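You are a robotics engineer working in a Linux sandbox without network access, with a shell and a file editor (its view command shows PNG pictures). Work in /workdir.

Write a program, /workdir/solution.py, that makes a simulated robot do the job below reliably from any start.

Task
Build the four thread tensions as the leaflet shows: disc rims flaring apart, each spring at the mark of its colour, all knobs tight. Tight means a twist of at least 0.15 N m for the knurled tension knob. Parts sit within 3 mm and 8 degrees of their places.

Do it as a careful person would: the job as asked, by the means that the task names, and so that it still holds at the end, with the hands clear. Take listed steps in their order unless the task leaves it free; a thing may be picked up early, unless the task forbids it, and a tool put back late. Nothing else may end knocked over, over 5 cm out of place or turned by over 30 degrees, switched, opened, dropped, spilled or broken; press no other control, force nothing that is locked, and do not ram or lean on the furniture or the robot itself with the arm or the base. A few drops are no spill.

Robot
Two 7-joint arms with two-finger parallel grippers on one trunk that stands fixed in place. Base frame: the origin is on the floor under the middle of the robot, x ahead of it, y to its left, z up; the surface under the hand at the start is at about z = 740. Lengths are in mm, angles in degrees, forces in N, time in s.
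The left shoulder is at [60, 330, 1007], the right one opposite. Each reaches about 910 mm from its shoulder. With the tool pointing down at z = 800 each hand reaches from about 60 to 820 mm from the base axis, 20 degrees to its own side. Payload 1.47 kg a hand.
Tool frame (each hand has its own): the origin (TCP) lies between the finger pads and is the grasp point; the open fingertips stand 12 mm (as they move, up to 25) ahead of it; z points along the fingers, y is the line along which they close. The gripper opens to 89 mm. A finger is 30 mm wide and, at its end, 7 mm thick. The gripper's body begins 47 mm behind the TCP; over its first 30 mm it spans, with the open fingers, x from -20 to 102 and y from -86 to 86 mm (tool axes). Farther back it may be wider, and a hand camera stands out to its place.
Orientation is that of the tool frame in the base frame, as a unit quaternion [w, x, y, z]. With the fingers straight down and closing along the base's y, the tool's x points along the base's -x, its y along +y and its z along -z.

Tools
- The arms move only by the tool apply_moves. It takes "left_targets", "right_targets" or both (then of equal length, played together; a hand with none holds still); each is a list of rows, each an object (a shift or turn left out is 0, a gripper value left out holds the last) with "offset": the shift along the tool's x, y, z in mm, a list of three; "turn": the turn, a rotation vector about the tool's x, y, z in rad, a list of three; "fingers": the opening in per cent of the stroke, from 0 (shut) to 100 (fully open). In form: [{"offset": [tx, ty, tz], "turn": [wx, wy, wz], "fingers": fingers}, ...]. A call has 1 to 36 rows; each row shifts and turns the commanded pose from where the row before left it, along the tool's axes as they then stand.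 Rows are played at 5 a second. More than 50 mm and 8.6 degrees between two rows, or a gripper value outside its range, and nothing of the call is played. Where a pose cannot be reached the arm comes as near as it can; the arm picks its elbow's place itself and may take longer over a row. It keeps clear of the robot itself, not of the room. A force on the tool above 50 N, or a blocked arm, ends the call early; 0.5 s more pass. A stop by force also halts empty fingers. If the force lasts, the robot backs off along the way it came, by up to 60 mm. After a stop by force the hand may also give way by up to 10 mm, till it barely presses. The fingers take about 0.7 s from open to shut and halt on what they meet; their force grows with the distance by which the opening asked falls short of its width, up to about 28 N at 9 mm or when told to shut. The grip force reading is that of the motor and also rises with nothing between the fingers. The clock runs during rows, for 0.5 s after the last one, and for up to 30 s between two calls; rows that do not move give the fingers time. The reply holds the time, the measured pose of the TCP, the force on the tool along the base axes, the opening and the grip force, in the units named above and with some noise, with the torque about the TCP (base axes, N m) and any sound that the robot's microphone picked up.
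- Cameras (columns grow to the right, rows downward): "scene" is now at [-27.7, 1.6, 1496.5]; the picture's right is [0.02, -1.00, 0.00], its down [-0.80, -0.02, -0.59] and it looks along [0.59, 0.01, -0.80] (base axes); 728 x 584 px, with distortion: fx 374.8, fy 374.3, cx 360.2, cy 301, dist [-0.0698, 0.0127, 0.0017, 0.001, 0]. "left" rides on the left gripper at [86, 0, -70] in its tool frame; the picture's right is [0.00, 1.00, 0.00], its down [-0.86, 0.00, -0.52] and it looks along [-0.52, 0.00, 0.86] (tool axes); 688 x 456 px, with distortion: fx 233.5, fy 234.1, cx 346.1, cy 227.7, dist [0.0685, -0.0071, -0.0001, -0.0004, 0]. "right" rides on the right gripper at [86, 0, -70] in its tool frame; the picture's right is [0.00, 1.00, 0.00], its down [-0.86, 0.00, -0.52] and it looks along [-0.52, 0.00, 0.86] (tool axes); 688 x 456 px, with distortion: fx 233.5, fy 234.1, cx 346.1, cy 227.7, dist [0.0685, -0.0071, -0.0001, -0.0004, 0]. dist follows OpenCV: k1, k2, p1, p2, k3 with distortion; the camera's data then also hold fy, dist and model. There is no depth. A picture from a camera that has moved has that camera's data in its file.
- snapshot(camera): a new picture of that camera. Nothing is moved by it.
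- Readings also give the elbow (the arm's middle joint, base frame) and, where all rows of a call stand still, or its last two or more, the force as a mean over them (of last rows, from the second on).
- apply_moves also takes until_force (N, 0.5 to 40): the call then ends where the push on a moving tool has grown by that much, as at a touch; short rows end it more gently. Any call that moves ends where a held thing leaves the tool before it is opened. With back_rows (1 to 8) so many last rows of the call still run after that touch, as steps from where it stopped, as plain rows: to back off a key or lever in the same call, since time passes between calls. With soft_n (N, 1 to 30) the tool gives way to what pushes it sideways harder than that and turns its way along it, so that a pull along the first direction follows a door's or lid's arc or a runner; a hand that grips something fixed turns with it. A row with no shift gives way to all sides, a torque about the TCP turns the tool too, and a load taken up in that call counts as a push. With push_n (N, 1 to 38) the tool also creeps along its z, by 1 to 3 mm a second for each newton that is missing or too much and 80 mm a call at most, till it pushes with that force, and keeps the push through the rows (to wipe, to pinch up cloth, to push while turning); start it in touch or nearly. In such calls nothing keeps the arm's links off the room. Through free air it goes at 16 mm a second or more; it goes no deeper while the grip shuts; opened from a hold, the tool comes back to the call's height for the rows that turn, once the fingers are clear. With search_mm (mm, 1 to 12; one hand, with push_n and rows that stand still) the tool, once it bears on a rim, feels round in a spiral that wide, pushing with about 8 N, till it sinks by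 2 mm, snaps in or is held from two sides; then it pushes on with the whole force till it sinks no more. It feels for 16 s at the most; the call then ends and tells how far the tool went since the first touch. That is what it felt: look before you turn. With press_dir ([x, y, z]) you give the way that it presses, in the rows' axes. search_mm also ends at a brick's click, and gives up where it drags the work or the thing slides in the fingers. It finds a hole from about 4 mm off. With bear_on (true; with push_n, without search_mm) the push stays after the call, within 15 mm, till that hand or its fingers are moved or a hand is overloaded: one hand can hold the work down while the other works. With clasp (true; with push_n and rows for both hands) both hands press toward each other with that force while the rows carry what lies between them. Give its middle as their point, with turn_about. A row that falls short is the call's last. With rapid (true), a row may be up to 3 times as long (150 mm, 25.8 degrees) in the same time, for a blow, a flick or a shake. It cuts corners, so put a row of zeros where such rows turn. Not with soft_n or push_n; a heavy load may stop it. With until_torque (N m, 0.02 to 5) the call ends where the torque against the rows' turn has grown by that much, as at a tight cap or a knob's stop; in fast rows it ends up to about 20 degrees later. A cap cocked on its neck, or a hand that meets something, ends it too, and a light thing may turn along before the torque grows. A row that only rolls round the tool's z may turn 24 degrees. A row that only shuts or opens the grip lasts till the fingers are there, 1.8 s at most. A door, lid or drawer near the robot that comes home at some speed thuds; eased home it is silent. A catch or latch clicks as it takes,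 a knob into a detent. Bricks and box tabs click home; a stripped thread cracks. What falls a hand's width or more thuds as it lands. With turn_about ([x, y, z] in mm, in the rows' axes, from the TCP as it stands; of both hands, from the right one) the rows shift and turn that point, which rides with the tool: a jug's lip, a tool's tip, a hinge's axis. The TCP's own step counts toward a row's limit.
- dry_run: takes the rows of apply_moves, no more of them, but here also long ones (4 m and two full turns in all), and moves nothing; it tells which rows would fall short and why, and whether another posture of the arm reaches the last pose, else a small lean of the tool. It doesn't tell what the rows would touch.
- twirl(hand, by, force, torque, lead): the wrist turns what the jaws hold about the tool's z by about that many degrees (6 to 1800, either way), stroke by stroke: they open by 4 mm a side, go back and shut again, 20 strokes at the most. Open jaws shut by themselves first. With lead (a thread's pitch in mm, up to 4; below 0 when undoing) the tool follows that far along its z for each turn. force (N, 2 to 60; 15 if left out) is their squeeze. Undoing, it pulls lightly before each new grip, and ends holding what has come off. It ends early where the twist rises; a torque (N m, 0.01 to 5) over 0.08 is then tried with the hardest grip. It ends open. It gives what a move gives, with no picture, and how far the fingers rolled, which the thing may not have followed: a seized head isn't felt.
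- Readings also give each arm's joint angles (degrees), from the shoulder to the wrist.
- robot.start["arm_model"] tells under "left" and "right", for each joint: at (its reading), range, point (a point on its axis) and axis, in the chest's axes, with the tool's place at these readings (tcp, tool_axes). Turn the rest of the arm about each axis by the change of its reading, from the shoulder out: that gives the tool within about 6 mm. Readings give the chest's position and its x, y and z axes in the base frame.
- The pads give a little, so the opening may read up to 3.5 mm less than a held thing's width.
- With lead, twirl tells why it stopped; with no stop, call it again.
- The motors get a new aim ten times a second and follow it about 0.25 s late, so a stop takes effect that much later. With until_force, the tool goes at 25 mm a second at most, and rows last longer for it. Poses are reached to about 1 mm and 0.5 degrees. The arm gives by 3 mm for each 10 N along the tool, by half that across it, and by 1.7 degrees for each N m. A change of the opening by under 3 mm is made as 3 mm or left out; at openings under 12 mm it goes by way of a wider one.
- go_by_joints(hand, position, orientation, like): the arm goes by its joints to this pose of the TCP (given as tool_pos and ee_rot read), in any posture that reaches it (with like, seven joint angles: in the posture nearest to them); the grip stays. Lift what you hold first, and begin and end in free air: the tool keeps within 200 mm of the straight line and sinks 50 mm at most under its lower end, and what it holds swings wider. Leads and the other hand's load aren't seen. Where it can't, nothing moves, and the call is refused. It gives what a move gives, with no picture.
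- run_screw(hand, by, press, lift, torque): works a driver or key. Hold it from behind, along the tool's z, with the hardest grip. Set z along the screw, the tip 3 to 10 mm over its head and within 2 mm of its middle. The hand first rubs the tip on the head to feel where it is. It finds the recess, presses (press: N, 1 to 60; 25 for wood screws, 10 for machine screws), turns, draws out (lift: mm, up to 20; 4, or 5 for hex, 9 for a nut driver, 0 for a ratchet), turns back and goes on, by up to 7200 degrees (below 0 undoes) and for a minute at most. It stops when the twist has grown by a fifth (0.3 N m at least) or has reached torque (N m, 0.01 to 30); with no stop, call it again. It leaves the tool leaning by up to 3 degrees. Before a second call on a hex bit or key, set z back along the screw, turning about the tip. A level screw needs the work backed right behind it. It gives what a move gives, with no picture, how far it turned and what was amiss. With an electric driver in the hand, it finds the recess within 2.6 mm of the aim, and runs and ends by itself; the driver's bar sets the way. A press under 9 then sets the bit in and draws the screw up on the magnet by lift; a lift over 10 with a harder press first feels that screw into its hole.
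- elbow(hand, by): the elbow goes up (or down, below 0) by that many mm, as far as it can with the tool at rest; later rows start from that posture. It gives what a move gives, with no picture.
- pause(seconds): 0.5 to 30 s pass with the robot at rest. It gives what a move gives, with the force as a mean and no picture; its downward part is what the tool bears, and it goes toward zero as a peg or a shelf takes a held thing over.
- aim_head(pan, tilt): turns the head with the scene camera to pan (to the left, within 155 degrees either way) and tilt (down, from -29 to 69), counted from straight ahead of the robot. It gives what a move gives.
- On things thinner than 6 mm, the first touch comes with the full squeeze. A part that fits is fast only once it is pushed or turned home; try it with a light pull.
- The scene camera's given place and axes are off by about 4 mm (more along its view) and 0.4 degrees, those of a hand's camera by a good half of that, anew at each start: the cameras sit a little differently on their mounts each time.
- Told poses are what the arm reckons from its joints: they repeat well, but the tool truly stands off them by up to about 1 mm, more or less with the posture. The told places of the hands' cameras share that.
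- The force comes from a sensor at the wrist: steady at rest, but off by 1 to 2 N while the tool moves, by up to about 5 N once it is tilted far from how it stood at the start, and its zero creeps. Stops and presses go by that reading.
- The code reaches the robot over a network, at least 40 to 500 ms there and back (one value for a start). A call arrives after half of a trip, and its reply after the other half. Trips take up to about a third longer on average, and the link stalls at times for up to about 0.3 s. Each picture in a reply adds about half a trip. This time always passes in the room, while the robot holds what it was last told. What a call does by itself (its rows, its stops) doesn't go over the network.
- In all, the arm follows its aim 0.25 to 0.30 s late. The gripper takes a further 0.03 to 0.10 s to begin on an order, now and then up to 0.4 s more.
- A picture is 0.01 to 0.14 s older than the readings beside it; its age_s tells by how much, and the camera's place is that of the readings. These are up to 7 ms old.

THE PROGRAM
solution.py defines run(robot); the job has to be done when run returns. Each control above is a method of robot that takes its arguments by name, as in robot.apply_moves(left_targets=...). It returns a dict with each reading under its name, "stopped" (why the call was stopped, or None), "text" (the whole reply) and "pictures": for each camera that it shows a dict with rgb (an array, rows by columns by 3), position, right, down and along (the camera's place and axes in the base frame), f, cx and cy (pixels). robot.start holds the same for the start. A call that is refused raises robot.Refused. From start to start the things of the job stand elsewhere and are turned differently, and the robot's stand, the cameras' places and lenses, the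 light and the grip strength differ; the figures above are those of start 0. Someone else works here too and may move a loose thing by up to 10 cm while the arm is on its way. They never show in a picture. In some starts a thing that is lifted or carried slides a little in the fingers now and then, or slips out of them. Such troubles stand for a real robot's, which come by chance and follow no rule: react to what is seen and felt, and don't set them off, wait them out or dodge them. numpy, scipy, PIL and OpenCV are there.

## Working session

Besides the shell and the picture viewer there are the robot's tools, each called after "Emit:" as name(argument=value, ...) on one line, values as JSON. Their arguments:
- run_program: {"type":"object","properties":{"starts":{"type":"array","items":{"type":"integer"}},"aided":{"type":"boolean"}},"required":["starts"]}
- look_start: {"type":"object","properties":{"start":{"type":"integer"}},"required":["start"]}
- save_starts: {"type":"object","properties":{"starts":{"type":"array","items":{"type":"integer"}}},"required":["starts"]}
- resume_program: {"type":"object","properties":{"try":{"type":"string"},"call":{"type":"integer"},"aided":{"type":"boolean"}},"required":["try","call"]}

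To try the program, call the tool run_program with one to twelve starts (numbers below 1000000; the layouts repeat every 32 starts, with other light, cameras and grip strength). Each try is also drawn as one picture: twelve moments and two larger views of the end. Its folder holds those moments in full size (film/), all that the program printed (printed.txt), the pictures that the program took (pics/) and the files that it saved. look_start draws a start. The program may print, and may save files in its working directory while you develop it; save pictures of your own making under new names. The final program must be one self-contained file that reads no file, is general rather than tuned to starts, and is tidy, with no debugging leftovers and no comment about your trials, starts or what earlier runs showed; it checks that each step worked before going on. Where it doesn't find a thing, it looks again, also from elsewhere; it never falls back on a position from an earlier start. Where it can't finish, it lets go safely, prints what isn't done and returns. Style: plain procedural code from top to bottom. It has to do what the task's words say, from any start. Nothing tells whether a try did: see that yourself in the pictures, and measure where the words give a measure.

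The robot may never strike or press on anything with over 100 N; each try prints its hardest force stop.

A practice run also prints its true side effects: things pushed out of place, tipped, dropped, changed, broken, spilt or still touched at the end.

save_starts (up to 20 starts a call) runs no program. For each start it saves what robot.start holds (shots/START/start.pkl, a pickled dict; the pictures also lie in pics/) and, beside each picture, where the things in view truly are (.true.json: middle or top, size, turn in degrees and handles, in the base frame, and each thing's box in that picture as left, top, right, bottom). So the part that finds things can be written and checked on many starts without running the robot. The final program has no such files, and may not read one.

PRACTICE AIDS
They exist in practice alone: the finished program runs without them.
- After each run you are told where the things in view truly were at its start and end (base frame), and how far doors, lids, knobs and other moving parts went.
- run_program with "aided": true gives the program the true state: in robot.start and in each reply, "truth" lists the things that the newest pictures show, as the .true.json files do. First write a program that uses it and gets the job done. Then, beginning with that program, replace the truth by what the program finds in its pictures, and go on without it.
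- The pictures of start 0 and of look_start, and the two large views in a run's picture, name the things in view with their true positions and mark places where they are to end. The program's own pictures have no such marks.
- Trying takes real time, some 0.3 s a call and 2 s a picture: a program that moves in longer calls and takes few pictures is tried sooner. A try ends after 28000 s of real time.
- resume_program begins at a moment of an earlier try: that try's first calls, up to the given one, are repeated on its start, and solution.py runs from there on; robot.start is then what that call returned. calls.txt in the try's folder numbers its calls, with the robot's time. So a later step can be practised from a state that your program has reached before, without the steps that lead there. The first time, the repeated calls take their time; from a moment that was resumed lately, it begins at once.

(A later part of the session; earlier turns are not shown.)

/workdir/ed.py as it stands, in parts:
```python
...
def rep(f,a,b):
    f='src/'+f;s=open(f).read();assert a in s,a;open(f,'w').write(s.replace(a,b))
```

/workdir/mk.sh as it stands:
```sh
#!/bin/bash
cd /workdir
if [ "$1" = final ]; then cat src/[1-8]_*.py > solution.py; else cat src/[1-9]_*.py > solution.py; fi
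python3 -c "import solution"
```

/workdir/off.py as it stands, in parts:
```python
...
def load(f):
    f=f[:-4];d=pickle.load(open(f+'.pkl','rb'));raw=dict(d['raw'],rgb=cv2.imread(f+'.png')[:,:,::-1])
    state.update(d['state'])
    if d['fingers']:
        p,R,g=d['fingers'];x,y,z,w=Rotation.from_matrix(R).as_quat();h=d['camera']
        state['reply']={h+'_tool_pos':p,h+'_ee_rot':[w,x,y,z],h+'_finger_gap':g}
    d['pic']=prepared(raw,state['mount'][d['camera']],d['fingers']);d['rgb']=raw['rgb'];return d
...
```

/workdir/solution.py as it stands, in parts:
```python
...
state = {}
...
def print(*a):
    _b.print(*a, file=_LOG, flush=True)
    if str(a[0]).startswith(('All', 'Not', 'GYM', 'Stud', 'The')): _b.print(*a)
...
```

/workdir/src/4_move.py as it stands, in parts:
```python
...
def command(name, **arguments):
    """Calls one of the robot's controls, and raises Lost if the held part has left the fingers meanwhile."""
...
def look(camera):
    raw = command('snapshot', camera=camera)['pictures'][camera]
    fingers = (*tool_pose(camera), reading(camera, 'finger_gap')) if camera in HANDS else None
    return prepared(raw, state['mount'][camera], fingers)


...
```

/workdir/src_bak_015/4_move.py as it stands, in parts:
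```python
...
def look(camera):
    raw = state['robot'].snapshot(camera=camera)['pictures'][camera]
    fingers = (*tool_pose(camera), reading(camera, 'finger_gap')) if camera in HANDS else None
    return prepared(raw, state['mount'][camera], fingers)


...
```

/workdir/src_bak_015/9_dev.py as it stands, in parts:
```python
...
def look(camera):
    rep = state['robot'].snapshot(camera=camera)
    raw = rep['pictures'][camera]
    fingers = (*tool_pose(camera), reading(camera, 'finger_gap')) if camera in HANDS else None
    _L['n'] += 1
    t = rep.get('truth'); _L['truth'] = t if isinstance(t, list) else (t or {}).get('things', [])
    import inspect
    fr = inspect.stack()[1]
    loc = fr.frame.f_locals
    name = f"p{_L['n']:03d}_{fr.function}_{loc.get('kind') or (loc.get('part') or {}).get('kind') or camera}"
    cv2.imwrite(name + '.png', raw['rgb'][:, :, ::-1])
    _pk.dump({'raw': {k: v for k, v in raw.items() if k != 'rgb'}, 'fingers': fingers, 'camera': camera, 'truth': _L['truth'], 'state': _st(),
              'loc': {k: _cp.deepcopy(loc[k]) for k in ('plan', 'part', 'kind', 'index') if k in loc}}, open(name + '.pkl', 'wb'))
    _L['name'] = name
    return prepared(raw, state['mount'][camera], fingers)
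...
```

```bash
cd /workdir && cat src/5_survey.py src/9_dev.py gym.py lg.sh
```

```text
# ---------------------------------------------------------------- looking round

def panel_area(points, margin=0.0, size=PLATE):
    """Which of the points lie over the panel's base plate, or over its body."""
    panel = state['panel']['scene']
    local = (points - panel[:3]) @ turned([0, 0, panel[3]])
    return (local[..., 0] > size[0] - margin) & (local[..., 0] < size[1] + margin) & (np.abs(local[..., 1]) < size[2] + margin)


def is_behind(pic, place, top, foot, radius):
    """Whether a column with this top, foot height and radius stands between the camera and the place."""
    heights = np.linspace(foot, top[2], 12)[:, None]
    sight = place + (pic['eye'] - place) * (heights - place[2]) / (pic['eye'][2] - place[2])
    return apart(sight, top).min() < radius


def is_hidden(pic, part, discs=()):
    """Whether a stack on the panel or one of these discs stands between the camera and the part."""
    middle = part['place'] + UP * SIZE[layer_of(part['kind'])][1] / 2
    stacks = [np.r_[stud_top(state['panel']['scene'], index)[:2], seat_height(built)]
              for index, built in enumerate(state['built']) if built]
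    return (any(is_behind(pic, middle, top, PANEL_TOP, 22) for top in stacks)
            or any(is_behind(pic, middle, disc['place'] + 4 * UP, disc['place'][2], 22) for disc in discs))


def map_leaflets(pic):
    """Maps the leaflets as slopes that rise from where the bench's grey turns to white."""
    points = grid(ROOM, TABLE, CELL)
    pixels = project(pic, points)
    value = sample(pic['value'], pixels)
    paper = (value > 1.17) & (value > 1.12 * np.roll(value, 8, axis=0)) & (sample(pic['sat'], pixels) < 0.3)
    paper &= (points[..., 0] > state['panel']['scene'][0] + 170) & ~state['rack']
    paper = cv2.morphologyEx(paper.astype(np.uint8), cv2.MORPH_CLOSE, np.ones((1, 23), np.uint8))
    paper = cv2.morphologyEx(paper, cv2.MORPH_OPEN, np.ones((2, 45), np.uint8))
    behind = np.cumsum(np.maximum.accumulate(paper, axis=0), axis=0) * CELL
    state['leaflets'] = TABLE + np.minimum(behind * np.tan(np.radians(60)), 270)


def map_rack(pics, region):
    """Maps the wooden rack within this region."""
    points = grid(ROOM, RACK_TOP, CELL)
    pixels = [project(pic, points) for pic in pics]
    seen = sum(sample(pic['free'], at) for pic, at in zip(pics, pixels))
    wood = sum(sample(likeness(pic, 'wood'), at) for pic, at in zip(pics, pixels)) > 0.5 * seen + 0.01
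    wood = cv2.morphologyEx(wood.astype(np.uint8), cv2.MORPH_OPEN, np.ones((5, 5), np.uint8))
    wood = cv2.morphologyEx(wood, cv2.MORPH_CLOSE, np.ones((25, 25), np.uint8)) > 0
    state['rack'] = np.where(is_within(points, region) & (seen > 0.5), wood, state['rack'])


def ground():
    """A map of the surfaces on which a part can rest."""
    points = grid(ROOM, TABLE, CELL)
    slabs = [state['leaflets'], RACK_TOP * state['rack'], PLATE_TOP * panel_area(points), PANEL_TOP * panel_area(points, size=PANEL)]
    return np.max(slabs, 0).astype(np.float32)


def map_clutter(pic):
    """Maps whatever else shows on the bench, as being about as high as a hand is wide."""
    points = grid(ROOM, TABLE + 15, CELL)
    pixels = project(pic, points)
    odd = (sample(likeness(pic, 'bush'), pixels) > 0.6) | (sample(pic['sat'], pixels) > 0.35)
    odd &= ~panel_area(points, 10) & (widened(state['rack'].astype(np.uint8), 24) == 0)
    for part in state['parts']:
        odd &= apart(points, part['place']) > SIZE[layer_of(part['kind'])][0] / 2 + 16
    odd = cv2.morphologyEx(odd.astype(np.uint8), cv2.MORPH_OPEN, np.ones((2, 2), np.uint8))
    state['clutter'] = (TABLE + 45.0 * odd).astype(np.float32)


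def loose_parts(pic, region):
    """The loose parts that the picture shows in this region, all taken to stand upright."""
    found = []
    for kind in ('knob', 'brass', 'steel', *HUES, 'bush'):
        for place, score in sightings(pic, kind, region):
            part = {'kind': kind, 'place': place, 'axis': UP, 'score': score, 'stray': False}
            discs = [other for other in found if other['kind'] in DISCS]
            if kind in DISCS:
                likely = state['rack'][cells(place)] and score > 0.5 and all(apart(place, d['place']) > 45 for d in discs)
            else:
                likely = state['ground'][cells(place)] == TABLE and score > 0.42
            likely = likely and not panel_area(place) and not is_hidden(pic, part, discs)
            if likely and all(apart(place, other['place']) > 22 for other in found):
                found.append(part)
    return found


def is_same(part, other):
    return part['kind'] == other['kind'] and apart(part['place'], other['place']) < 10


def find_panel():
    """Finds the panel with the head's camera, which turns to other views if need be."""
    for pan, tilt in ((0, 52), (-12, 45), (12, 58), (0, 40)):
        command('aim_head', pan=pan, tilt=tilt)
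        found = find_marks(look('scene'), BENCH)
        if found:
            state['panel'] = {'scene': found[0]}
            state['colours'] = found[1]
            return
    raise Trouble('the panel with its colour marks is not to be seen')


def calibrate(hand):
    """Views the marks from several sides to learn how the hand's camera sits and where the panel is."""
    middle = state['panel']['scene'][:3]
    pairs = []
    for rolls in ((-125, -40, 40, 125), (85, 0, -85)):
        for roll in rolls:
            for tilt in range(10, 50, 5):
                axes = tool_axes(outward(hand, middle), tilt, roll)
                near = middle - axes @ [55, 0, 135]
                near[2] = max(near[2], TRAVEL)
                far = near - axes @ [0, 0, 140]
                if max(stretch(hand, near, axes), stretch(hand, far, axes)) < WRIST_REACH - 10:
                    pairs.append([])
                    for position in (near, far) if len(pairs) % 2 else (far, near):
                        travel(hand, position, axes, gap=STROKE)
                        pairs[-1].append(look(hand))
                    break
        found = fit_mount(pairs, state['panel']['scene'], state['colours'])
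        if found:
            state['mount'][hand], state['panel'][hand] = found
            return
    raise Trouble(f'the {hand} camera does not show the colour marks well enough')


def survey():
    """With the hands out of the way, notes from the head's camera what stands where."""
    for hand in list(state['working']):
        park(hand)
    pic = look('scene')
    panel = np.mean([state['panel'][hand] for hand in HANDS], 0)
    seen = find_marks(pic, around(panel, 170))
    if seen:
        state['mount']['scene'][:3] += pic['told_axes'] @ np.r_[(panel - seen[0])[:2], 0]
        pic = remounted(pic, state['mount']['scene'])
    state['panel']['scene'] = panel
    map_rack([pic], BENCH)
    if 'leaflets' not in state:
        map_leaflets(pic)
    state['ground'] = ground()
    hidden = [part for part in state['parts'] if is_hidden(pic, part)]
    state['parts'] = hidden + [part for part in loose_parts(pic, BENCH)
                               if not any(is_same(part, other) for other in state['refuted'])]
    state['pins'] = state['pins'] or [part['place'] for part in state['parts'] if part['kind'] in DISCS]
    map_clutter(pic)



# ---------------------------------------------------------------- searching for a stray part

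def views_of(place):
    """Pictures of a place from above and from several sides, taken with the nearer hand."""
    hand = 'left' if place[1] > 0 else 'right'
    body, leaflets = gripper_points(STROKE), widened(state['leaflets'].astype(np.float32), 20)
    pics = []
    for roll in (-110, 0, 110)[::1 if reading(hand, 'joint angles')[6] * SIDE[hand] < 0 else -1]:
        for tilt in (0, 12, -12, 24, -24, 36, 48):
            axes = tool_axes(outward(hand, place), tilt, roll)
            position = np.r_[place[:2], TABLE + 10] + axes[:, 2] * (TRAVEL - TABLE - 10) / axes[2, 2]
            if 230 < stretch(hand, position, axes) < WRIST_REACH - 10 and clearance(leaflets, position + body @ axes.T) > 10:
                if travel(hand, position + 0.1 * UP, axes, gap=STROKE):
                    pics.append(look(hand))
                break
    return pics


def is_known(point):
    """Whether this point belongs to a part that has been noted or built in."""
    middles = [middle_of(part['kind'], part['place'], part['axis']) for part in state['parts']]
    seats = [next_seat(index) for index in range(4)]
    return (any(apart(point, middle) < 10 and abs(point[2] - middle[2]) < 16 for middle in middles)
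            or any(apart(point, seat) < 10 and point[2] < seat[2] for seat in seats))


def strays(kind, near, reach):
    """What looks like parts of this kind within reach of a place and is not known yet; the likeliest first."""
    pics = views_of(near)
    if len(pics) < 2:
        return []
    map_rack(pics, around(near, 120))
    state['ground'] = ground()
    floor, support = -widened(-state['ground'], 4), widened(np.maximum(skyline(), state['clutter']), 8)
    points = [point for point in suspects(pics, kind, near, reach)
              if point[2] < support[cells(point)] + 35 and not is_known(point + 3 * UP)]
    parts = [fit_part(pics, kind, point, floor) for point in points[:5]]
    parts = [part for part in parts if clearance(support, part['place'] + hull(kind, part['axis'])) < 12
             and not is_known(middle_of(kind, part['place'], part['axis']))]
    return sorted(parts, key=lambda part: -part['score'])


def settle(part):
    """Takes out the small errors of a fit where the part plainly stands on the ground or sits on a post."""
    middle = middle_of(part['kind'], part['place'], part['axis'])
    if abs(part['axis'][2]) > 0.985:
        part['axis'] = UP * np.sign(part['axis'][2])
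    part['place'] = middle - middle_of(part['kind'], 0, part['axis'])
    points = part['place'] + hull(part['kind'], part['axis'])
    on_post = part['kind'] in DISCS and any(apart(pin, middle) < 6 for pin in state['pins']) and middle[2] > RACK_SEAT - 8
    raised = points[:, 2].min() - RACK_SEAT if on_post else clearance(state['ground'], points)
    if abs(raised) < 3.5:
        part['place'] -= raised * UP


def look_for(kind, near):
    """Looks round a place for a stray part of this kind, and again from right above it. Notes and gives it."""
    for guess in strays(kind, near, 160)[:2]:
        if guess['score'] > 0.6 * SURE[layer_of(kind)]:
            for part in strays(kind, guess['place'], 30)[:1]:
                if part['score'] > SURE[layer_of(kind)]:
                    settle(part)
                    state['parts'].append(part)
                    return part
    return None


def sweep(kind):
    """Searches the whole bench for a part of this kind, outward from where one was last seen."""
    start = state['last_seen'].get(kind, state['panel']['scene'][:3])
    spots = grid((320, 700, -360, 380), TABLE, 180).reshape(-1, 3)
    for spot in spots[np.argsort(apart(spots, start))]:
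        if look_for(kind, spot):
            return


# ---- dev
import pickle as _pk, copy as _cp, time as _tm, os as _os, traceback as _tb
_L = {'n': 0, 'truth': []}
def _r(v, d=1): return np.round(v, d).tolist() if v is not None else None
def _st():
    return _cp.deepcopy({k: v for k, v in state.items() if k not in ('robot', 'reply', 'ground', 'leaflets', 'rack', 'clutter')})
def look(camera):
    rep = command('snapshot', camera=camera)
    raw = rep['pictures'][camera]
    fingers = (*tool_pose(camera), reading(camera, 'finger_gap')) if camera in HANDS else None
    _L['n'] += 1
    t = rep.get('truth'); _L['truth'] = t if isinstance(t, list) else (t or {}).get('things', [])
    _L['recent'] = (_L.get('recent', []) + [_L['truth']])[-3:]
    import inspect
    fr = inspect.stack()[1]
    loc = fr.frame.f_locals
    name = f"p{_L['n']:03d}_{fr.function}_{loc.get('kind') or (loc.get('part') or loc.get('plan') or {}).get('kind') or camera}"
    cv2.imwrite(name + '.png', raw['rgb'][:, :, ::-1])
    _pk.dump({'raw': {k: v for k, v in raw.items() if k != 'rgb'}, 'fingers': fingers, 'camera': camera, 'truth': _L['truth'], 'state': _st(),
              'loc': {k: _cp.deepcopy(loc[k]) for k in ('plan', 'part', 'kind', 'index', 'place') if k in loc}}, open(name + '.pkl', 'wb'))
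    _L['name'] = name
    return prepared(raw, state['mount'][camera], fingers)
def _near(place, kind, recent=False):
    c = [t for t in (sum(_L['recent'], []) if recent else _L['truth']) if 'centre' in t and (kind if kind in DISCS else layer_of(kind)) in t['name']]
    t = min(c, key=lambda t: np.linalg.norm(np.array(t['centre']) - place), default=None)
    return t if t and np.linalg.norm(np.array(t['centre']) - place) < 60 else None
def _wrap(name, after):
    f = globals()[name]
    def g(*a, **k):
        out = f(*a, **k)
        after(out, *a, **k)
        return out
    globals()[name] = g
def _t(): return f"[{state['reply']['t']:.0f}]"
def _txt(out): return [l[:200] for l in out['text'].split('\n') if not l.startswith(('left_', 'right_', 'chest', 'head', 't:')) and 'joints allow' not in l]
_command = command
def command(name, **k):
    try: return _command(name, **k)
    finally:
        out = state['reply']
        if out is not _L.get('last'):
            _L['last'] = out
            h = 'left' if 'left_targets' in k or k.get('hand') == 'left' else 'right'
            if out.get('stopped'): print('    stop', name, k.get('until_force'), out['stopped'][:60], _r(out[h + '_tool_pos']), out[h + '_ft_force'])
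            snd = [l for l in out['text'].split('\n') if 'heard' in l.lower()]
            if snd: print('    SOUND', snd)
_wrap('calibrate', lambda o, h: print(_t(), 'cal', h, _r(state['mount'][h], 2), _r(state['panel'][h], 2)))
_wrap('survey', lambda o: print(_t(), 'survey', _r(state['mount']['scene'][:3]), ' '.join(f"{p['kind']}({p['place'][0]:.0f},{p['place'][1]:.0f}){p['score']:.2f}" for p in state['parts'])))
def _tilt(R): return round(upright_tilt(R[2]))
def _ch(o, kind, index):
    print(_t(), '== choose', kind, index, o and (_r(o[0]['place']), 'lean', round(lean_of(o[0]['axis'])), o[1]['hand'], 'tilt', _tilt(o[1]['take']), 'cost', _r(o[1]['cost']), 'w', o[1]['width'], 'yaws', _r([heading(o[1][k][:, 1]) + 90 for k in ('take', 'put') if o[1][k] is not None], 0), 'RESCUE' * (o[1]['put'] is None)))
_wrap('choose', _ch)
def _cl(o, hand, part):
    t = _near(part['place'], part['kind'])
    print('  close', _L['name'], o, _r(part['place']), t and ('err', _r(part['place'][:2] - t['centre'][:2]), 'tilt', t['tilt']))
_wrap('close_look', _cl)
_wrap('take', lambda o, part, plan: print('  take', reading(plan['hand'], 'finger_gap'), _r(plan['hold']), _r(reading(plan['hand'], 'joint angles'), 0)))
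_wrap('shut_on', lambda o, h, w: o or print('  SHUT', reading(h, 'finger_gap'), w))
def _mh(o, pic, plan):
    kind = plan['kind']; p, R = tool_pose(plan['hand']); mid = p + R @ (plan['hold'] + plan['axis'] * SIZE[layer_of(kind)][1] / 2)
    t = _near(mid, kind)
    print('  hold', _L['name'], _r(plan['hold']), 'lean', _r(lean_of(R @ plan['axis'])), t and ('err', _r(mid - t['centre']), 'tilt', t['tilt']), kind in DISCS and _r(groove_depth(pic, p + R @ plan['hold'], R @ plan['axis']), 3))
_wrap('measure_hold', _mh)
_wrap('refit_panel', lambda o, pic, panel, c: (o is None or np.abs(o - panel).max() > 1.5) and print('  refit', None if o is None else _r(o - panel, 2)))
_wrap('thread_on', lambda o, plan: print('  thread', o, _r(tool_pose(plan['hand'])[0] + tool_pose(plan['hand'])[1] @ plan['hold']), reading(plan['hand'], 'ft_force')))
def _se(o, plan):
    t = _near(next_seat(plan['index']), plan['kind'])
    print('  seated', _L['name'], o, t and (t['centre'], t['tilt']))
_wrap('is_seated', _se)
_wrap('set_down', lambda o, plan: print('  set_down', _r(tool_pose(plan['hand'])[0]), 'tilt', _tilt(tool_pose(plan['hand'])[1]), 'lean', _r(lean_of(tool_pose(plan['hand'])[1] @ plan['axis']))))
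_wrap('hand_over', lambda o, plan: print('  hand_over', plan['hand'], _r(plan['hold']), _r(plan['axis']), plan['gap']))
def _sy(o, kind, near, reach):
    def one(p):
        m = p['place'] + p['axis'] * SIZE[layer_of(kind)][1] / 2; t = _near(m, kind, True)
        return f"{_r(m, 0)} {lean_of(p['axis']):.0f} {p['score']:.2f}" + (f" T{_r(m - t['centre'])} {t['tilt']}" if t and np.linalg.norm(m - t['centre']) < 15 else '')
    print(' ', _t(), 'strays', _L['name'][:4], _r(near, 0), reach, ' | '.join(one(p) for p in o[:3]))
_wrap('strays', _sy)
def _gl(o, hand, *poses, **k):
    p, R = tool_pose(hand); e = p - poses[-1][0]
    if o and np.linalg.norm(e) > 4.5 and k.get('settle') != 0:
        print('    off', hand, _r(poses[-1][0]), _r(e), _r(np.degrees(Rotation.from_matrix(R @ poses[-1][1].T).as_rotvec())), 'stretch', _r(stretch(hand, *poses[-1]), 0), _r(reading(hand, 'joint angles'), 0), _txt(state['reply']))
_wrap('glide', _gl)
_wrap('travel', lambda o, h, g, R, **k: o or print('    TRAVEL failed', h, _r(g, 0), _r(angles_of(R, 0), 0)))
_wrap('swing', lambda o, h, g, R: o or print('    SWING refused', h, _r(g, 0), _r(angles_of(R, 0), 0), _r(stretch(h, g, R), 0), _r(reading(h, 'joint angles'), 0)))
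import builtins as _b
_LOG = open('log.txt', 'w')
def print(*a):
    _b.print(*a, file=_LOG, flush=True)
    if str(a[0]).startswith(('All', 'Not', 'GYM', 'Stud', 'The')): _b.print(*a)
_wrap('feel_for_stud', lambda o, plan, touch, axes: o < 11 and print('  feel', plan['kind'], _r(o)))

# ---- gym: forced drops
_G = {}
_take = take
def take(part, plan):
    _take(part, plan)
    if _G.get('drop'):
        _G['drop'] = False; rng = _G['rng']; hand = plan['hand']; p, R = tool_pose(hand)
        stud = next_seat(plan['index']); f = rng.choice([0, rng.uniform(0, 1), rng.uniform(0.3, 1)])
        a = np.r_[(p + f * (stud - p))[:2], rng.uniform(860, 915)] + [rng.normal() * 6, rng.normal() * 6, 0]
        glide(hand, (a, R)); state['held'] = None
        glide(hand, (a + unit((stud - p) * [1, 1, 0]) * rng.uniform(0, 90), R), step=rng.uniform(10, 40), gap=plan['width'] + 8)
        print('  DROP', _r(a)); raise Lost
def run(robot):
    state.clear()
    state.update(robot=robot, reply=robot.start, working=set(), held=None, built=[0] * 4,
                 parts=[], refuted=[], last_seen={}, tried=[], pins=[], rack=False,
                 mount={camera: np.zeros(6) for camera in (*HANDS, 'scene')})
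    for hand in reversed(HANDS): park(hand)
    find_panel()
    for hand in HANDS: calibrate(hand)
    survey()
    _G['rng'] = np.random.default_rng(int(state['panel']['scene'][0] * 1000))
    dead = set(); res = []
    for index in GYM_ORDER:
        if index in dead: continue
        layer = LAYERS[state['built'][index]]; _G['drop'] = layer in GYM_DROP; t0 = state['reply']['t']
        try:
            add_layer(index); res.append(f"{layer}{state['reply']['t'] - t0:.0f}")
        except (Trouble, robot.Refused) as e:
            print('GYM failed', _t(), index, layer, e); dead.add(index); clear_away()
    print('GYM', *res); clear_away()
#!/bin/bash
tail -n +4 runs/$1/log.txt | grep -v "stop apply_moves [24]\|stop twirl\|^The \|seated.*False None\|SOUND" | sed 's/ | \[[^|]*\] [0-9]* -\?0\.[0-3][0-9]//g; s/, /,/g; s/\.0,/,/g; s/\.0\]/]/g; s/'"'"'//g; s/stopped in row [0-9]* (\w* hand): the force on the tool change\?d\?//' | cut -c1-${2:-170}
```

```bash
cd /workdir && cat src/6_work.py
```

```text
# ---------------------------------------------------------------- planning a grip

def opening(width):
    """How wide the fingers open for a part of this width."""
    return width + (10 if width > 30 else 13)


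def planned_hold(kind, tilt):
    """Where an upright part's place is to be in the tool frame when it is gripped at this tilt."""
    axes = tool_axes(0, tilt)
    tip = fingertip(SIZE[layer_of(kind)][0])
    if kind in DISCS:
        return np.array([0, 0, tip - 11]) - 2 * axes[2]
    through = np.array([-0.24 * tilt * (kind != 'knob'), 0, tip])
    lowest = np.array([-15.0 * np.sign(tilt), 0, tip])
    spare = {'bush': 2.0, 'spring': 3.0, 'knob': 6.0}[layer_of(kind)]
    return through - axes[2] * (spare + axes[2] @ (through - lowest))


def priced_maps(heights):
    """Height maps with several margins, each with the cost of touching it."""
    maps = [(widened(heights, margin), price) for margin, price in ((2, 25), (4, 6), (8, 2), (14, 1), (0, 100))]
    return maps + [(widened(state['clutter'], margin), price) for margin, price in ((2, 8), (10, 2))]


def best_yaw(hand, place, hold, tilt, body, maps, give, turns=TURNS, wish=None):
    """The cost, the tool's axes and the rise above the place that suit best for working there.

    The tool may stay up to give higher. Its heading is one of the turns from straight out, and near the wish.
    """
    best = (np.inf, None, 0.0)
    for turn in turns:
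        yaw = outward(hand, place) + turn
        axes = tool_axes(yaw, tilt)
        position = place - axes @ hold
        near, far = sorted(stretch(hand, np.r_[position[:2], z], axes) for z in (position[2], TRAVEL + 10))
        if near < 200 or far > WRIST_REACH or abs(turn) > 120:
            continue
        points = position + body @ axes.T
        lift = np.clip(1 - clearance(maps[1][0], points), 0, give)
        cost = (turn / 60) ** 2 + ((turn if wish is None else yaw - wish) / 60) ** 2
        cost += (max(far - 590, 0) + max(310 - near, 0)) / 25 + lift / 10
        cost += sum(price for heights, price in maps if clearance(heights, points) + lift < 0.5)
        cost += 4 * sum(apart(place, where) < 20 and np.trace(axes.T @ how) > 2.97 for where, how in state['tried'])
        if cost < best[0]:
            best = (cost, axes, lift)
    return best


def best_put(hand, index, hold, tilt, body, maps):
    """The cost, the tool's axes and the height of the drop for putting a part so held on this stud."""
    seat = next_seat(index)
    return best_yaw(hand, seat, hold, tilt, body, maps, max(STUD_TOP - 14 - seat[2], 0), wish=0)


def plan_direct(part, index):
    """The best hand, tilt and headings to take an upright part and put it on this stud."""
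    kind = part['kind']
    width, height = SIZE[layer_of(kind)]
    body = gripper_points(opening(width))
    from_maps, to_maps = priced_maps(skyline(but_part=part)), priced_maps(skyline(part, index))
    spare = 0 if kind in DISCS else height / 2 - 2 - 4 * (kind == 'knob')
    plans = []
    for hand, tilt in itertools.product(HANDS, (0,) if kind == 'knob' else (0, 12, 24, 34, 44)):
        hold = planned_hold(kind, tilt)
        take = best_yaw(hand, part['place'], hold, tilt, body, from_maps, spare)
        hold = hold - take[2] * tool_axes(0, tilt)[2]
        put = best_put(hand, index, hold, tilt, body, to_maps)
        plans.append({'cost': take[0] + put[0] + (kind != 'knob') * ((tilt - 24) / 12) ** 2, 'hand': hand,
                      'width': width, 'hold': hold, 'take': take[1], 'put': put[1], 'lift': put[2]})
    return min(plans, key=lambda plan: plan['cost'])


def upright_tilt(axis):
    """The tilt of the tool at which a part stands upright that has this axis in the tool frame."""
    return np.degrees(np.arctan2(axis[0], -axis[2]))


def best_setting(kind, hold, axis):
    """The cost and the tilt for setting a part so held down on the bench, as nearly upright as can be."""
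    points = hold + hull(kind, axis)
    options = []
    for tilt in range(-24, 65, 8):
        up = tool_axes(0, tilt)[2]
        lean = lean_of([0, 0, up @ axis if kind in (*DISCS, 'knob') else abs(up @ axis)])
        drop = max((points @ up).min() + 15 * abs(up[0]) - 25 * up[2], 0)
        cost = lean / 6 + 10 * (lean > RIGHTS_ITSELF[layer_of(kind)]) + 10 * (lean > 113) + drop / 2 + abs(tilt) / 100
        options.append((cost, tilt))
    return min(options)


def passing_cost(hand, axis, index):
    """The cost of getting a disc so held the right way up into a hand that reaches its stud."""
    tilt = upright_tilt(axis)
    slant = (tilt + 90) % 180 - 90
    passes = 0 if PUT_TILTS[0] < tilt < PUT_TILTS[1] else 1 if abs(tilt) > 90 else 2
    hand = other_hand(hand) if passes == 1 else hand
    over = np.r_[next_seat(index)[:2], TRAVEL + 10]
    too_far = stretch(hand, over, tool_axes(outward(hand, over), 0 if passes else tilt)) > WRIST_REACH - 5
    return 5 * passes + (slant / 20) ** 2 + 20 * too_far


def plan_rescue(part, index):
    """The best grip on a part that lies anyhow, or that no hand can bring straight to its stud."""
    kind, axis = part['kind'], part['axis']
    middle = middle_of(kind, part['place'], axis)
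    maps = priced_maps(skyline(but_part=part))
    ways = [(None, 0)] if abs(axis[2]) == 1 else [(0, 0), (180, 0)]
    ways += [(90, 1), (270, 1)] if abs(axis[2]) < 0.3 and kind not in DISCS else []
    plans = [{'cost': np.inf}]
    for hand, (across, by_ends) in itertools.product(HANDS, ways):
        width = SIZE[layer_of(kind)][by_ends]
        body, tip = gripper_points(opening(width)), fingertip(width)
        turns = TURNS if across is None else [(heading(axis) + across - outward(hand, middle) + 180) % 360 - 180]
        for tilt, ahead in itertools.product(range(-24, 49, 12), range(-8, 9, 4)):
            cost, axes, lift = best_yaw(hand, middle, [ahead, 0, tip - 10], tilt, body, maps, 10, turns)
            if axes is None:
                continue
            hold = [ahead, 0, tip - 10] + (part['place'] - middle - (lift - 1.5 * (kind in DISCS)) * UP) @ axes
            line = hold + np.linspace(*BODY[layer_of(kind)][1:], 11)[:, None] * (axis @ axes)
            within_pad = np.percentile(np.minimum(tip - 1 - line[:, 2], 15 - np.abs(line[:, 0])), 70)
            cost += (line[5, 0] / 6) ** 2 + max(4 - within_pad, 0) ** 2 / 2
            cost += passing_cost(hand, axis @ axes, index) if kind in DISCS else best_setting(kind, hold, axis @ axes)[0]
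            plans.append({'cost': 25 + cost, 'hand': hand, 'width': width, 'hold': hold, 'take': axes, 'put': None})
    return min(plans, key=lambda plan: plan['cost'])


def plan_part(part, index):
    """How to take this part for this stud, or None. A plan that has no 'put' only gets hold of it."""
    plan = plan_direct(part, index) if part['axis'][2] == 1 else {'cost': np.inf}
    if plan['cost'] > 60:
        plan = plan_rescue(part, index)
    return dict(plan, kind=part['kind'], index=index) if plan['cost'] < 125 else None


def choose(kind, index):
    """The part of this kind to take next, with its plan: a stray one, else the surest and easiest."""
    options = [(part, plan_part(part, index)) for part in state['parts'] if part['kind'] == kind]
    return min([(part, plan) for part, plan in options if plan], default=None,
               key=lambda option: option[1]['cost'] + 40 * max(0.7 - option[0]['score'], 0) - 100 * option[0]['stray'])


# ---------------------------------------------------------------- taking a part

def is_genuine(pic, kind, place):
    """Whether what stands there has such a part's hole, or its cap if it is a knob."""
    width, height = SIZE[layer_of(kind)]
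    ring = np.array([level(angle) for angle in range(0, 360, 20)])

    def share(surface, radius):
        return sample(likeness(pic, surface), project(pic, place + height * UP + radius * ring)).mean()

    def brightness(radius):
        return sample(pic['value'], project(pic, place + height * UP + radius * ring)).mean()

    if kind == 'bush':
        return share('bush', 7.5) > 0.6 and share('bush', 3) > 0.5
    if kind == 'knob':
        return share('bush', 12) > 0.5 and share('bush', 5) < 0.4
    if kind in HUES:
        return share(kind, 6.3) > 0.55 and brightness(2) < 0.8 * brightness(6.3)
    return True


def standing_at(pic, kind, places):
    """The exact place of the first of these places at which such a part truly stands upright, or None."""
    for place in places:
        place = fit_edges(pic, kind, place, UP, np.eye(3)[:2])[0]
        if agreement([pic], kind, place, UP) > STANDS[layer_of(kind)] and is_genuine(pic, kind, place):
            return place
    return None


def close_look(hand, part):
    """Looks for the part round about where it was and notes its place. Tells whether it is there."""
    pic, kind = look(hand), part['kind']
    others = [other['place'] for other in state['parts'] if other is not part and other['kind'] == kind]
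    place = standing_at(pic, kind, [best_place(pic, kind, part['place'], 9)[0]])
    if place is None:
        place = standing_at(pic, kind, [place for place, _ in sightings(pic, kind, around(part['place'], 115))
                                        if not panel_area(place) and all(apart(place, other) > 15 for other in others)])
    if place is not None:
        part.update(place=place, score=1.0)
    return place is not None


def forget(part):
    state['parts'] = [other for other in state['parts'] if other is not part]
    state['last_seen'][part['kind']] = part['place']


def approach(part, plan):
    """Brings the hand over the part and makes sure of its place. Gives the plan to go on with, or None."""
    for _ in range(4):
        hand, axes, expected, sure = plan['hand'], plan['take'], part['place'], part['score'] > 0.7
        above = expected - axes @ plan['hold'] + (55 if sure else 95) * UP
        if not travel(hand, above, axes, gap=opening(plan['width'])):
            break
        if part['stray']:
            return plan
        if not close_look(hand, part):
            forget(part)
            state['refuted'].append(part)
            return None
        if sure and apart(part['place'], expected) < 6:
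            return plan
        plan = plan_part(part, plan['index'])
        if not plan:
            return None
    state['tried'].append((part['place'], plan['take']))
    return None


def take(part, plan):
    """Picks the part up and notes in the plan how it sits in the fingers."""
    hand, axes = plan['hand'], plan['take']
    grip = part['place'] - axes @ plan['hold']
    forget(part)
    state['tried'].append((part['place'], axes))
    if glide(hand, (grip + 36 * UP, axes), step=15, until_force=6) and glide(hand, (grip + 6 * UP, axes), step=15, until_force=5):
        glide(hand, (grip, axes), step=2, until_force=4)
    position, axes = tool_pose(hand)
    if position[2] > grip[2] + 4 or not shut_on(hand, plan['width']):
        raise Lost
    plan.update(hold=(part['place'] - position) @ axes, axis=part['axis'] @ axes, gap=reading(hand, 'finger_gap'))
    state['held'] = plan
    if not glide(hand, (position + 14 * UP, axes), step=4, until_force=12):
        raise Lost
    rise(hand)


def let_go(plan):
    """Opens the fingers and draws the hand up clear of the studs."""
    state['held'] = None
    if reading(plan['hand'], 'finger_gap') < plan['width'] + 4:
        set_fingers(plan['hand'], opening(plan['width']))
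    rise(plan['hand'], STUD_TOP + 42, step=15)


def measure_hold(pic, plan):
    """Notes from the picture how the part now sits in the fingers. A turn is believed only if it is plain."""
    kind = plan['kind']
    position, axes = tool_pose(plan['hand'])
    place, axis, pivot = position + axes @ plan['hold'], axes @ plan['axis'], axes[:, 1]
    middle = axis * SIZE[layer_of(kind)][1] / 2
    ways = np.array([np.cross(UP, pivot), pivot])
    shifts = np.array(list(itertools.product(np.arange(-10, 10.1, 0.5), (-1, -0.5, 0, 0.5, 1))))
    shape = 'cap' if kind == 'knob' else 'all'
    fits = []
    for turn in (0,) if kind == 'knob' else range(-20, 21, 4):
        along = turned(pivot * turn) @ axis
        places = place + middle - turned(pivot * turn) @ middle + shifts @ ways
        scores = edginess(pic, kind, places, along, shape) - 0.005 * np.abs(shifts).sum(1)
        if kind not in DISCS:
            scores += 0.3 * contrast(pic, kind, places, along)
        found = fit_edges(pic, kind, places[np.argmax(scores)], along, ways, shape)
        fits.append((found[2] - 0.04 * (turn != 0) - 0.002 * abs(turn), found))
    place, axis, strength = max(fits, key=lambda fit: fit[0])[1]
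    if strength > 0.25:
        plan['hold'], plan['axis'] = (place - position) @ axes, axis @ axes


# ---------------------------------------------------------------- righting a part

def set_down(plan):
    """Lowers the held part onto a free spot of the bench, as nearly upright as the hand can turn it."""
    hand, heights = plan['hand'], skyline()
    tilt = best_setting(plan['kind'], plan['hold'], plan['axis'])[1]
    up = tool_axes(0, tilt)[2]
    foot = middle_of(plan['kind'], plan['hold'], plan['axis'])
    foot = foot + up * np.min((plan['hold'] + hull(plan['kind'], plan['axis']) - foot) @ up)
    room = ndimage.distance_transform_edt(np.maximum(heights, state['clutter']) == TABLE) * CELL
    spots = grid((340, 500, -140, 180), TABLE, 20).reshape(-1, 3)
    spots = sorted(spots, key=lambda spot: apart(spot, [400, 20, 0]) / 5 - min(room[cells(spot)], 70))[:10]
    body, maps = gripper_points(opening(plan['width'])), priced_maps(heights)
    options = [(*best_yaw(hand, spot, foot, tilt, body, maps, 25), spot) for spot in spots]
    cost, axes, lift, spot = min(options, key=lambda option: option[0])
    if cost > 100 or not travel(hand, spot - axes @ foot + (lift + 15) * UP, axes):
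        raise Trouble('there is no free spot to set a part down')
    glide(hand, (spot - axes @ foot + (lift + 5) * UP, axes), step=3, until_force=3)
    lower(hand, (spot - axes @ foot)[2] + lift - 6, 2)


def hand_over(plan):
    """Passes the held disc to the other hand, which then holds it by its other side."""
    giver, taker = plan['hand'], other_hand(plan['hand'])
    meeting = np.array([530.0, 30.0 * SIDE[taker], 980.0])
    slant = (upright_tilt(plan['axis']) + 90) % 180 - 90
    giving = tool_axes(-SIDE[giver] * (90 - slant), 90, 90 * SIDE[giver])
    taking = tool_axes(-SIDE[taker] * 90, 90)
    grip = np.array([0, 0, fingertip(plan['width']) - 8])
    state['working'] = set(HANDS)
    try:
        if not (cross_over(giver, meeting - giving @ (plan['hold'] + 2 * plan['axis']), giving)
                and cross_over(taker, meeting - taking @ (grip + [0, 0, 90]), taking, gap=plan['width'] + 20)):
            return
        position, giving = tool_pose(giver)
        middle, axis = position + giving @ (plan['hold'] + 2 * plan['axis']), giving @ plan['axis']
        glide(taker, (middle - taking @ (grip + [0, 0, 30]), taking), step=15, until_force=5)
        for shift in (0, 1.5, -1.5, 3, -3):
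            if not glide(taker, (middle + shift * UP - taking @ grip, taking), step=4, until_force=5):
                return
            if shut_on(taker, plan['width']) and reading(taker, 'finger_gap') < plan['gap'] + 1.2:
                position, taking = tool_pose(taker)
                axis = np.round(axis @ taking)
                plan.update(hand=taker, hold=(middle - position) @ taking * [1, 0, 1] - 2 * axis, axis=axis,
                            gap=reading(taker, 'finger_gap'))
                set_fingers(giver, plan['width'] + 20)
                return
            set_fingers(taker, plan['width'] + 20)
    finally:
        position, axes = tool_pose(other_hand(plan['hand']))
        glide(other_hand(plan['hand']), (position - 100 * axes[:, 2], axes), step=15)


def right_disc(plan):
    """Passes the disc from hand to hand until it is the right way up, and plans how to put it on its stud."""
    kind, index = plan['kind'], plan['index']
    body, maps = gripper_points(opening(plan['width'])), priced_maps(skyline(but_stud=index))
    for passes in range(4):
        if passes:
            hand_over(plan)
        hand, slant = plan['hand'], (upright_tilt(plan['axis']) + 90) % 180 - 90
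        travel(hand, np.array([500.0, 0.0, TRAVEL]), tool_axes(0, np.clip(slant, -24, 48)))
        pic = look(hand)
        measure_hold(pic, plan)
        position, axes = tool_pose(hand)
        place, axis = position + axes @ plan['hold'], axes @ plan['axis']
        if (groove_depth(pic, place, axis) > 0.055) != ((pic['eye'] - place) @ axis * HOLLOW_SIDE[kind] > 0):
            plan.update(hold=plan['hold'] + 4 * plan['axis'], axis=-plan['axis'])
        tilt = upright_tilt(plan['axis'])
        cost, put, lift = best_put(hand, index, plan['hold'], tilt, body, maps)
        if PUT_TILTS[0] - 6 < tilt < PUT_TILTS[1] + 6 and cost < 60:
            plan.update(put=put, lift=lift)
            return


# ---------------------------------------------------------------- putting a part on its stud

def upright_axes(plan):
    """The planned axes for putting, turned so that the part as it is held stands upright."""
    axis = plan['put'] @ plan['axis']
    lean = np.degrees(np.arcsin(np.cross(axis, UP) @ plan['put'][:, 1]))
    return plan['put'] if plan['kind'] == 'knob' or abs(lean) < 3 else turned(plan['put'][:, 1] * lean) @ plan['put']


def feel_for_stud(plan, touch, axes):
    """Lowers the part from just over its stud until it bears. Gives how far that is past the stud's top."""
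    hand = plan['hand']
    glide(hand, (touch + 22 * UP, axes), step=25)
    if glide(hand, (touch + 10 * UP, axes), step=6, until_force=3):
        glide(hand, (touch + 4 * UP, axes), step=3, until_force=3)
    if apart(tool_pose(hand)[0], touch) > 2:
        return 0.0
    lower(hand, touch[2] - 13, 2.5)
    if plan['kind'] == 'knob':
        command('apply_moves', **{f'{hand}_targets': [{'offset': [0, 0, 0]}] * 3}, push_n=6, search_mm=3)
    return touch[2] - tool_pose(hand)[0][2]


def thread_on(plan):
    """Brings the held part over its stud and lowers it. Tells whether the stud is in its hole."""
    hand, index = plan['hand'], plan['index']
    stud = stud_top(state['panel'][hand], index)
    for shift in STUD_SHIFTS:
        axes = upright_axes(plan)
        ahead, aside = np.cross(UP, axes[:, 1]), axes[:, 1]
        travel(hand, stud - 75 * ahead + 22 * UP - axes @ plan['hold'], axes)
        pic = look(hand)
        measure_hold(pic, plan)
        panel = refit_panel(pic, state['panel'][hand], state['colours'])
        stud = stud if panel is None else stud_top(panel, index)
        axes = upright_axes(plan)
        touch = stud + shift[0] * ahead + shift[1] * aside - axes @ plan['hold']
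        depth = feel_for_stud(plan, touch, axes)
        if depth > 11 or (plan['kind'] == 'knob' and (depth > 2.3 or 'sank' in (state['reply']['stopped'] or ''))):
            return True
        if depth < -1.5:
            plan['hold'] = plan['hold'] + (depth + 1) * axes[2]
        rise(hand, touch[2] + 22)
    return False


def slide_down(plan):
    """Lowers the part along its stud as far as the fingers have room."""
    position, axes = tool_pose(plan['hand'])
    drop = (position + axes @ plan['hold'])[2] - next_seat(plan['index'])[2] - max(plan['lift'], 1.5)
    glide(plan['hand'], (position - drop * UP, axes), step=4, settle=0, until_force=4)


def screw_down(plan):
    """Runs the knob down its stud and notes whether the twist for tight was reached twice running."""
    hand = plan['hand']
    position, axes = tool_pose(hand)
    middle = np.r_[(position + axes @ plan['hold'])[:2], next_seat(plan['index'])[2] + 29]
    state['held'], stops = None, 0
    for _ in range(9):
        reply = command('twirl', hand=hand, by=1440, force=15, torque=TIGHT, lead=THREAD_LEAD)
        stops = stops + 1 if 'torque asked for' in (reply['stopped'] or '') else 0
        if stops == 2:
            break
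        glide(hand, (middle + 4 * UP, plan['put']), (middle, plan['put']))
    glide(hand, (middle + 45 * UP, tool_pose(hand)[1]), (middle + 55 * UP, plan['put']), step=15)
    plan['tight'] = stops == 2


def is_seated(plan):
    """Whether a picture shows the part at its level on the stud, where else the layer under it would show."""
    kind, hand, seat = plan['kind'], plan['hand'], next_seat(plan['index'], plan['hand'])
    if apart(tool_pose(hand)[0], seat) > 40:
        return False
    pic = look(hand)
    if kind == 'knob':
        return is_screwed_home(pic, plan)
    radii, height = {'bush': ([8], 16), 'steel': ([8.5], 3), 'brass': (np.arange(12, 17.1, 0.5), 3.5),
                     'spring': ([6, 7], 16)}[layer_of(kind)]
    facing = heading(pic['eye'] - seat)
    points = [[seat + radius * level(facing + angle) + height * UP for radius in radii] for angle in range(-60, 61, 15)]
    return sample(likeness(pic, kind), project(pic, np.array(points))).max(1).mean() > 0.55


def is_screwed_home(pic, plan):
    """Whether the knob is tight and shows at its level. One that sticks on the thread is not to be pulled off."""
    panel = refit_panel(pic, state['panel'][plan['hand']], state['colours'])
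    stud = stud_top(state['panel'][plan['hand']] if panel is None else panel, plan['index'])
    places = stud + np.arange(-20, 5, 0.25)[:, None] * UP
    scores = contrast(pic, 'knob', places) + edginess(pic, 'knob', places, shape='cap')
    height = places[np.argmax(scores), 2] - stud[2] + STUD_TOP
    if 'tight' not in plan or not (plan['tight'] or (scores.max() > 0.8 and height < STUD_TOP - 6)):
        return False
    if not (plan['tight'] and scores.max() > 0.8 and -5 < height - next_seat(plan['index'])[2] < 2.5):
        raise Trouble(f'the knob on the {state["colours"][plan["index"]]} stud is not tight at its level')
    return True


# ---------------------------------------------------------------- the job

def find_part(kind, index):
    """A part of this kind with its plan. If none is known, the head looks again, and then the hands do."""
    option = choose(kind, index)
    if not option:
        survey()
        option = choose(kind, index)
    if not option:
        sweep(kind)
        option = choose(kind, index)
    if not option:
        raise Trouble(f'no {layer_of(kind)} for the {state["colours"][index]} stud is to be found within reach')
    return option


def bring(part, plan):
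    """Takes the part to its stud if that can be done, and else to a free spot, and lets go of it."""
    try:
        take(part, plan)
        if plan['put'] is None and plan['kind'] in DISCS:
            right_disc(plan)
        if plan['put'] is None or not thread_on(plan):
            set_down(plan)
        elif plan['kind'] == 'knob':
            screw_down(plan)
        else:
            slide_down(plan)
    except Lost:
        print(f'The {layer_of(plan["kind"])} is not in the fingers; looking for it.')
    let_go(plan)


def add_layer(index):
    """Puts the next part on this stud."""
    layer = LAYERS[state['built'][index]]
    kind = state['colours'][index] if layer == 'spring' else layer
    state['tried'] = []
    for _ in range(14):
        part, plan = find_part(kind, index)
        plan = approach(part, plan)
        if not plan:
            continue
        bring(part, plan)
        if not is_seated(plan):
            stray = look_for(kind, tool_pose(plan['hand'])[0])
            if not stray or kind == 'knob' or stray['axis'][2] < 1 or np.linalg.norm(stray['place'] - next_seat(index)) > 3:
                continue
            forget(stray)
        state['built'][index] += 1
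        return
    raise Trouble(f'no {layer} could be put on the {state["colours"][index]} stud')


def clear_away():
    """Sets down whatever is still held, and takes the hands away from the work."""
    plan = state['held']
    if plan:
        with contextlib.suppress(Lost, Trouble, state['robot'].Refused):
            set_down(plan)
        let_go(plan)
    for hand in list(state['working']):
        park(hand)


def run(robot):
    state.clear()
    state.update(robot=robot, reply=robot.start, working=set(), held=None, built=[0] * 4,
                 parts=[], refuted=[], last_seen={}, tried=[], pins=[], rack=False,
                 mount={camera: np.zeros(6) for camera in (*HANDS, 'scene')})
    try:
        for hand in reversed(HANDS):
            park(hand)
        find_panel()
        for hand in HANDS:
            calibrate(hand)
        survey()
        for index in [0] * len(LAYERS) + [1, 2, 3] * len(LAYERS):
            add_layer(index)
        print('All four tensions are built.')
    except (Trouble, robot.Refused) as trouble:
        print(f'Not finished: {trouble}.')
        for index, built in enumerate(state['built']):
            if built < len(LAYERS):
                print(f'Stud {index + 1} from the left still lacks: {", ".join(LAYERS[built:])}.')
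    with contextlib.suppress(robot.Refused):
        clear_away()
```

```bash
cd /workdir && python3 -c "
import pickle
d=pickle.load(open('runs/004_start0/a1.pkl','rb'))
print(type(d), list(d.keys()) if isinstance(d,dict) else len(d))
r=d['r']
print(list(r.keys()))
print(r.get('text'))
"; grep -n "a1" exp1.py exp2.py | head; tail -30 solution.py
```

```text
<class 'dict'> ['pic', 'r', 'last']
['stopped', 'text', 'taken', 'truth']
taken
def take(part, plan):
    _take(part, plan)
    if _G.get('drop'):
        _G['drop'] = False; rng = _G['rng']; hand = plan['hand']; p, R = tool_pose(hand)
        stud = next_seat(plan['index']); f = rng.choice([0, rng.uniform(0, 1), rng.uniform(0.3, 1)])
        a = np.r_[(p + f * (stud - p))[:2], rng.uniform(860, 915)] + [rng.normal() * 6, rng.normal() * 6, 0]
        glide(hand, (a, R)); state['held'] = None
        glide(hand, (a + unit((stud - p) * [1, 1, 0]) * rng.uniform(0, 90), R), step=rng.uniform(10, 40), gap=plan['width'] + 8)
        print('  DROP', _r(a)); raise Lost
def run(robot):
    state.clear()
    state.update(robot=robot, reply=robot.start, working=set(), held=None, built=[0] * 4,
                 parts=[], refuted=[], last_seen={}, tried=[], pins=[], rack=False,
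                 mount={camera: np.zeros(6) for camera in (*HANDS, 'scene')})
    for hand in reversed(HANDS): park(hand)
    find_panel()
    for hand in HANDS: calibrate(hand)
    survey()
    _G['rng'] = np.random.default_rng(int(state['panel']['scene'][0] * 1000))
    dead = set(); res = []
    print('SNAP', [k for k in robot.snapshot(camera='left')][:8])
    for index in GYM_ORDER:
        if index in dead: continue
        layer = LAYERS[state['built'][index]]; _G['drop'] = layer in GYM_DROP; t0 = state['reply']['t']
        try:
            add_layer(index); res.append(f"{layer}{state['reply']['t'] - t0:.0f}")
        except (Trouble, robot.Refused) as e:
            print('GYM failed', _t(), index, layer, e); dead.add(index); clear_away()
    print('GYM', *res); clear_away()
GYM_ORDER=[0]*5+[1,2,3]*3; GYM_DROP=LAYERS
```

```bash
cd /workdir && python3 - <<'E'
exec(open('ed.py').read())
rep('src/4_move.py', "raw = command('snapshot', camera=camera)['pictures'][camera]", "raw = state['robot'].snapshot(camera=camera)['pictures'][camera]")
rep('src/9_dev.py', "rep = command('snapshot', camera=camera)", "rep = state['robot'].snapshot(camera=camera)")
E
cat ed.py; ./mk.sh; (cat gym.py; echo "GYM_ORDER=[0]*5+[1,2,3]*2; GYM_DROP=LAYERS") >> solution.py; python3 -c "import solution"
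```

```text
def sub(f,a,b,new):
    f='src/'+f;s=open(f).read();i=s.index(a);j=s.index(b,i+1) if b else len(s);open(f,'w').write(s[:i]+new+s[j:])
def rep(f,a,b):
    f='src/'+f;s=open(f).read();assert a in s,a;open(f,'w').write(s.replace(a,b))
Traceback (most recent call last):
  File "<stdin>", line 2, in <module>
  File "<string>", line 4, in rep
FileNotFoundError: [Errno 2] No such file or directory: 'src/src/4_move.py'
```

```bash
cd /workdir && python3 - <<'E'
exec(open('ed.py').read())
rep('4_move.py', "raw = command('snapshot', camera=camera)['pictures'][camera]", "raw = state['robot'].snapshot(camera=camera)['pictures'][camera]")
rep('9_dev.py', "rep = command('snapshot', camera=camera)", "rep = state['robot'].snapshot(camera=camera)")
E
./mk.sh; (cat gym.py; echo "GYM_ORDER=[0]*5+[1,2,3]*2; GYM_DROP=LAYERS") >> solution.py; python3 -c "import solution"; grep -n snapshot solution.py
```

```text
711:    raw = state['robot'].snapshot(camera=camera)['pictures'][camera]
1605:    rep = state['robot'].snapshot(camera=camera)
```

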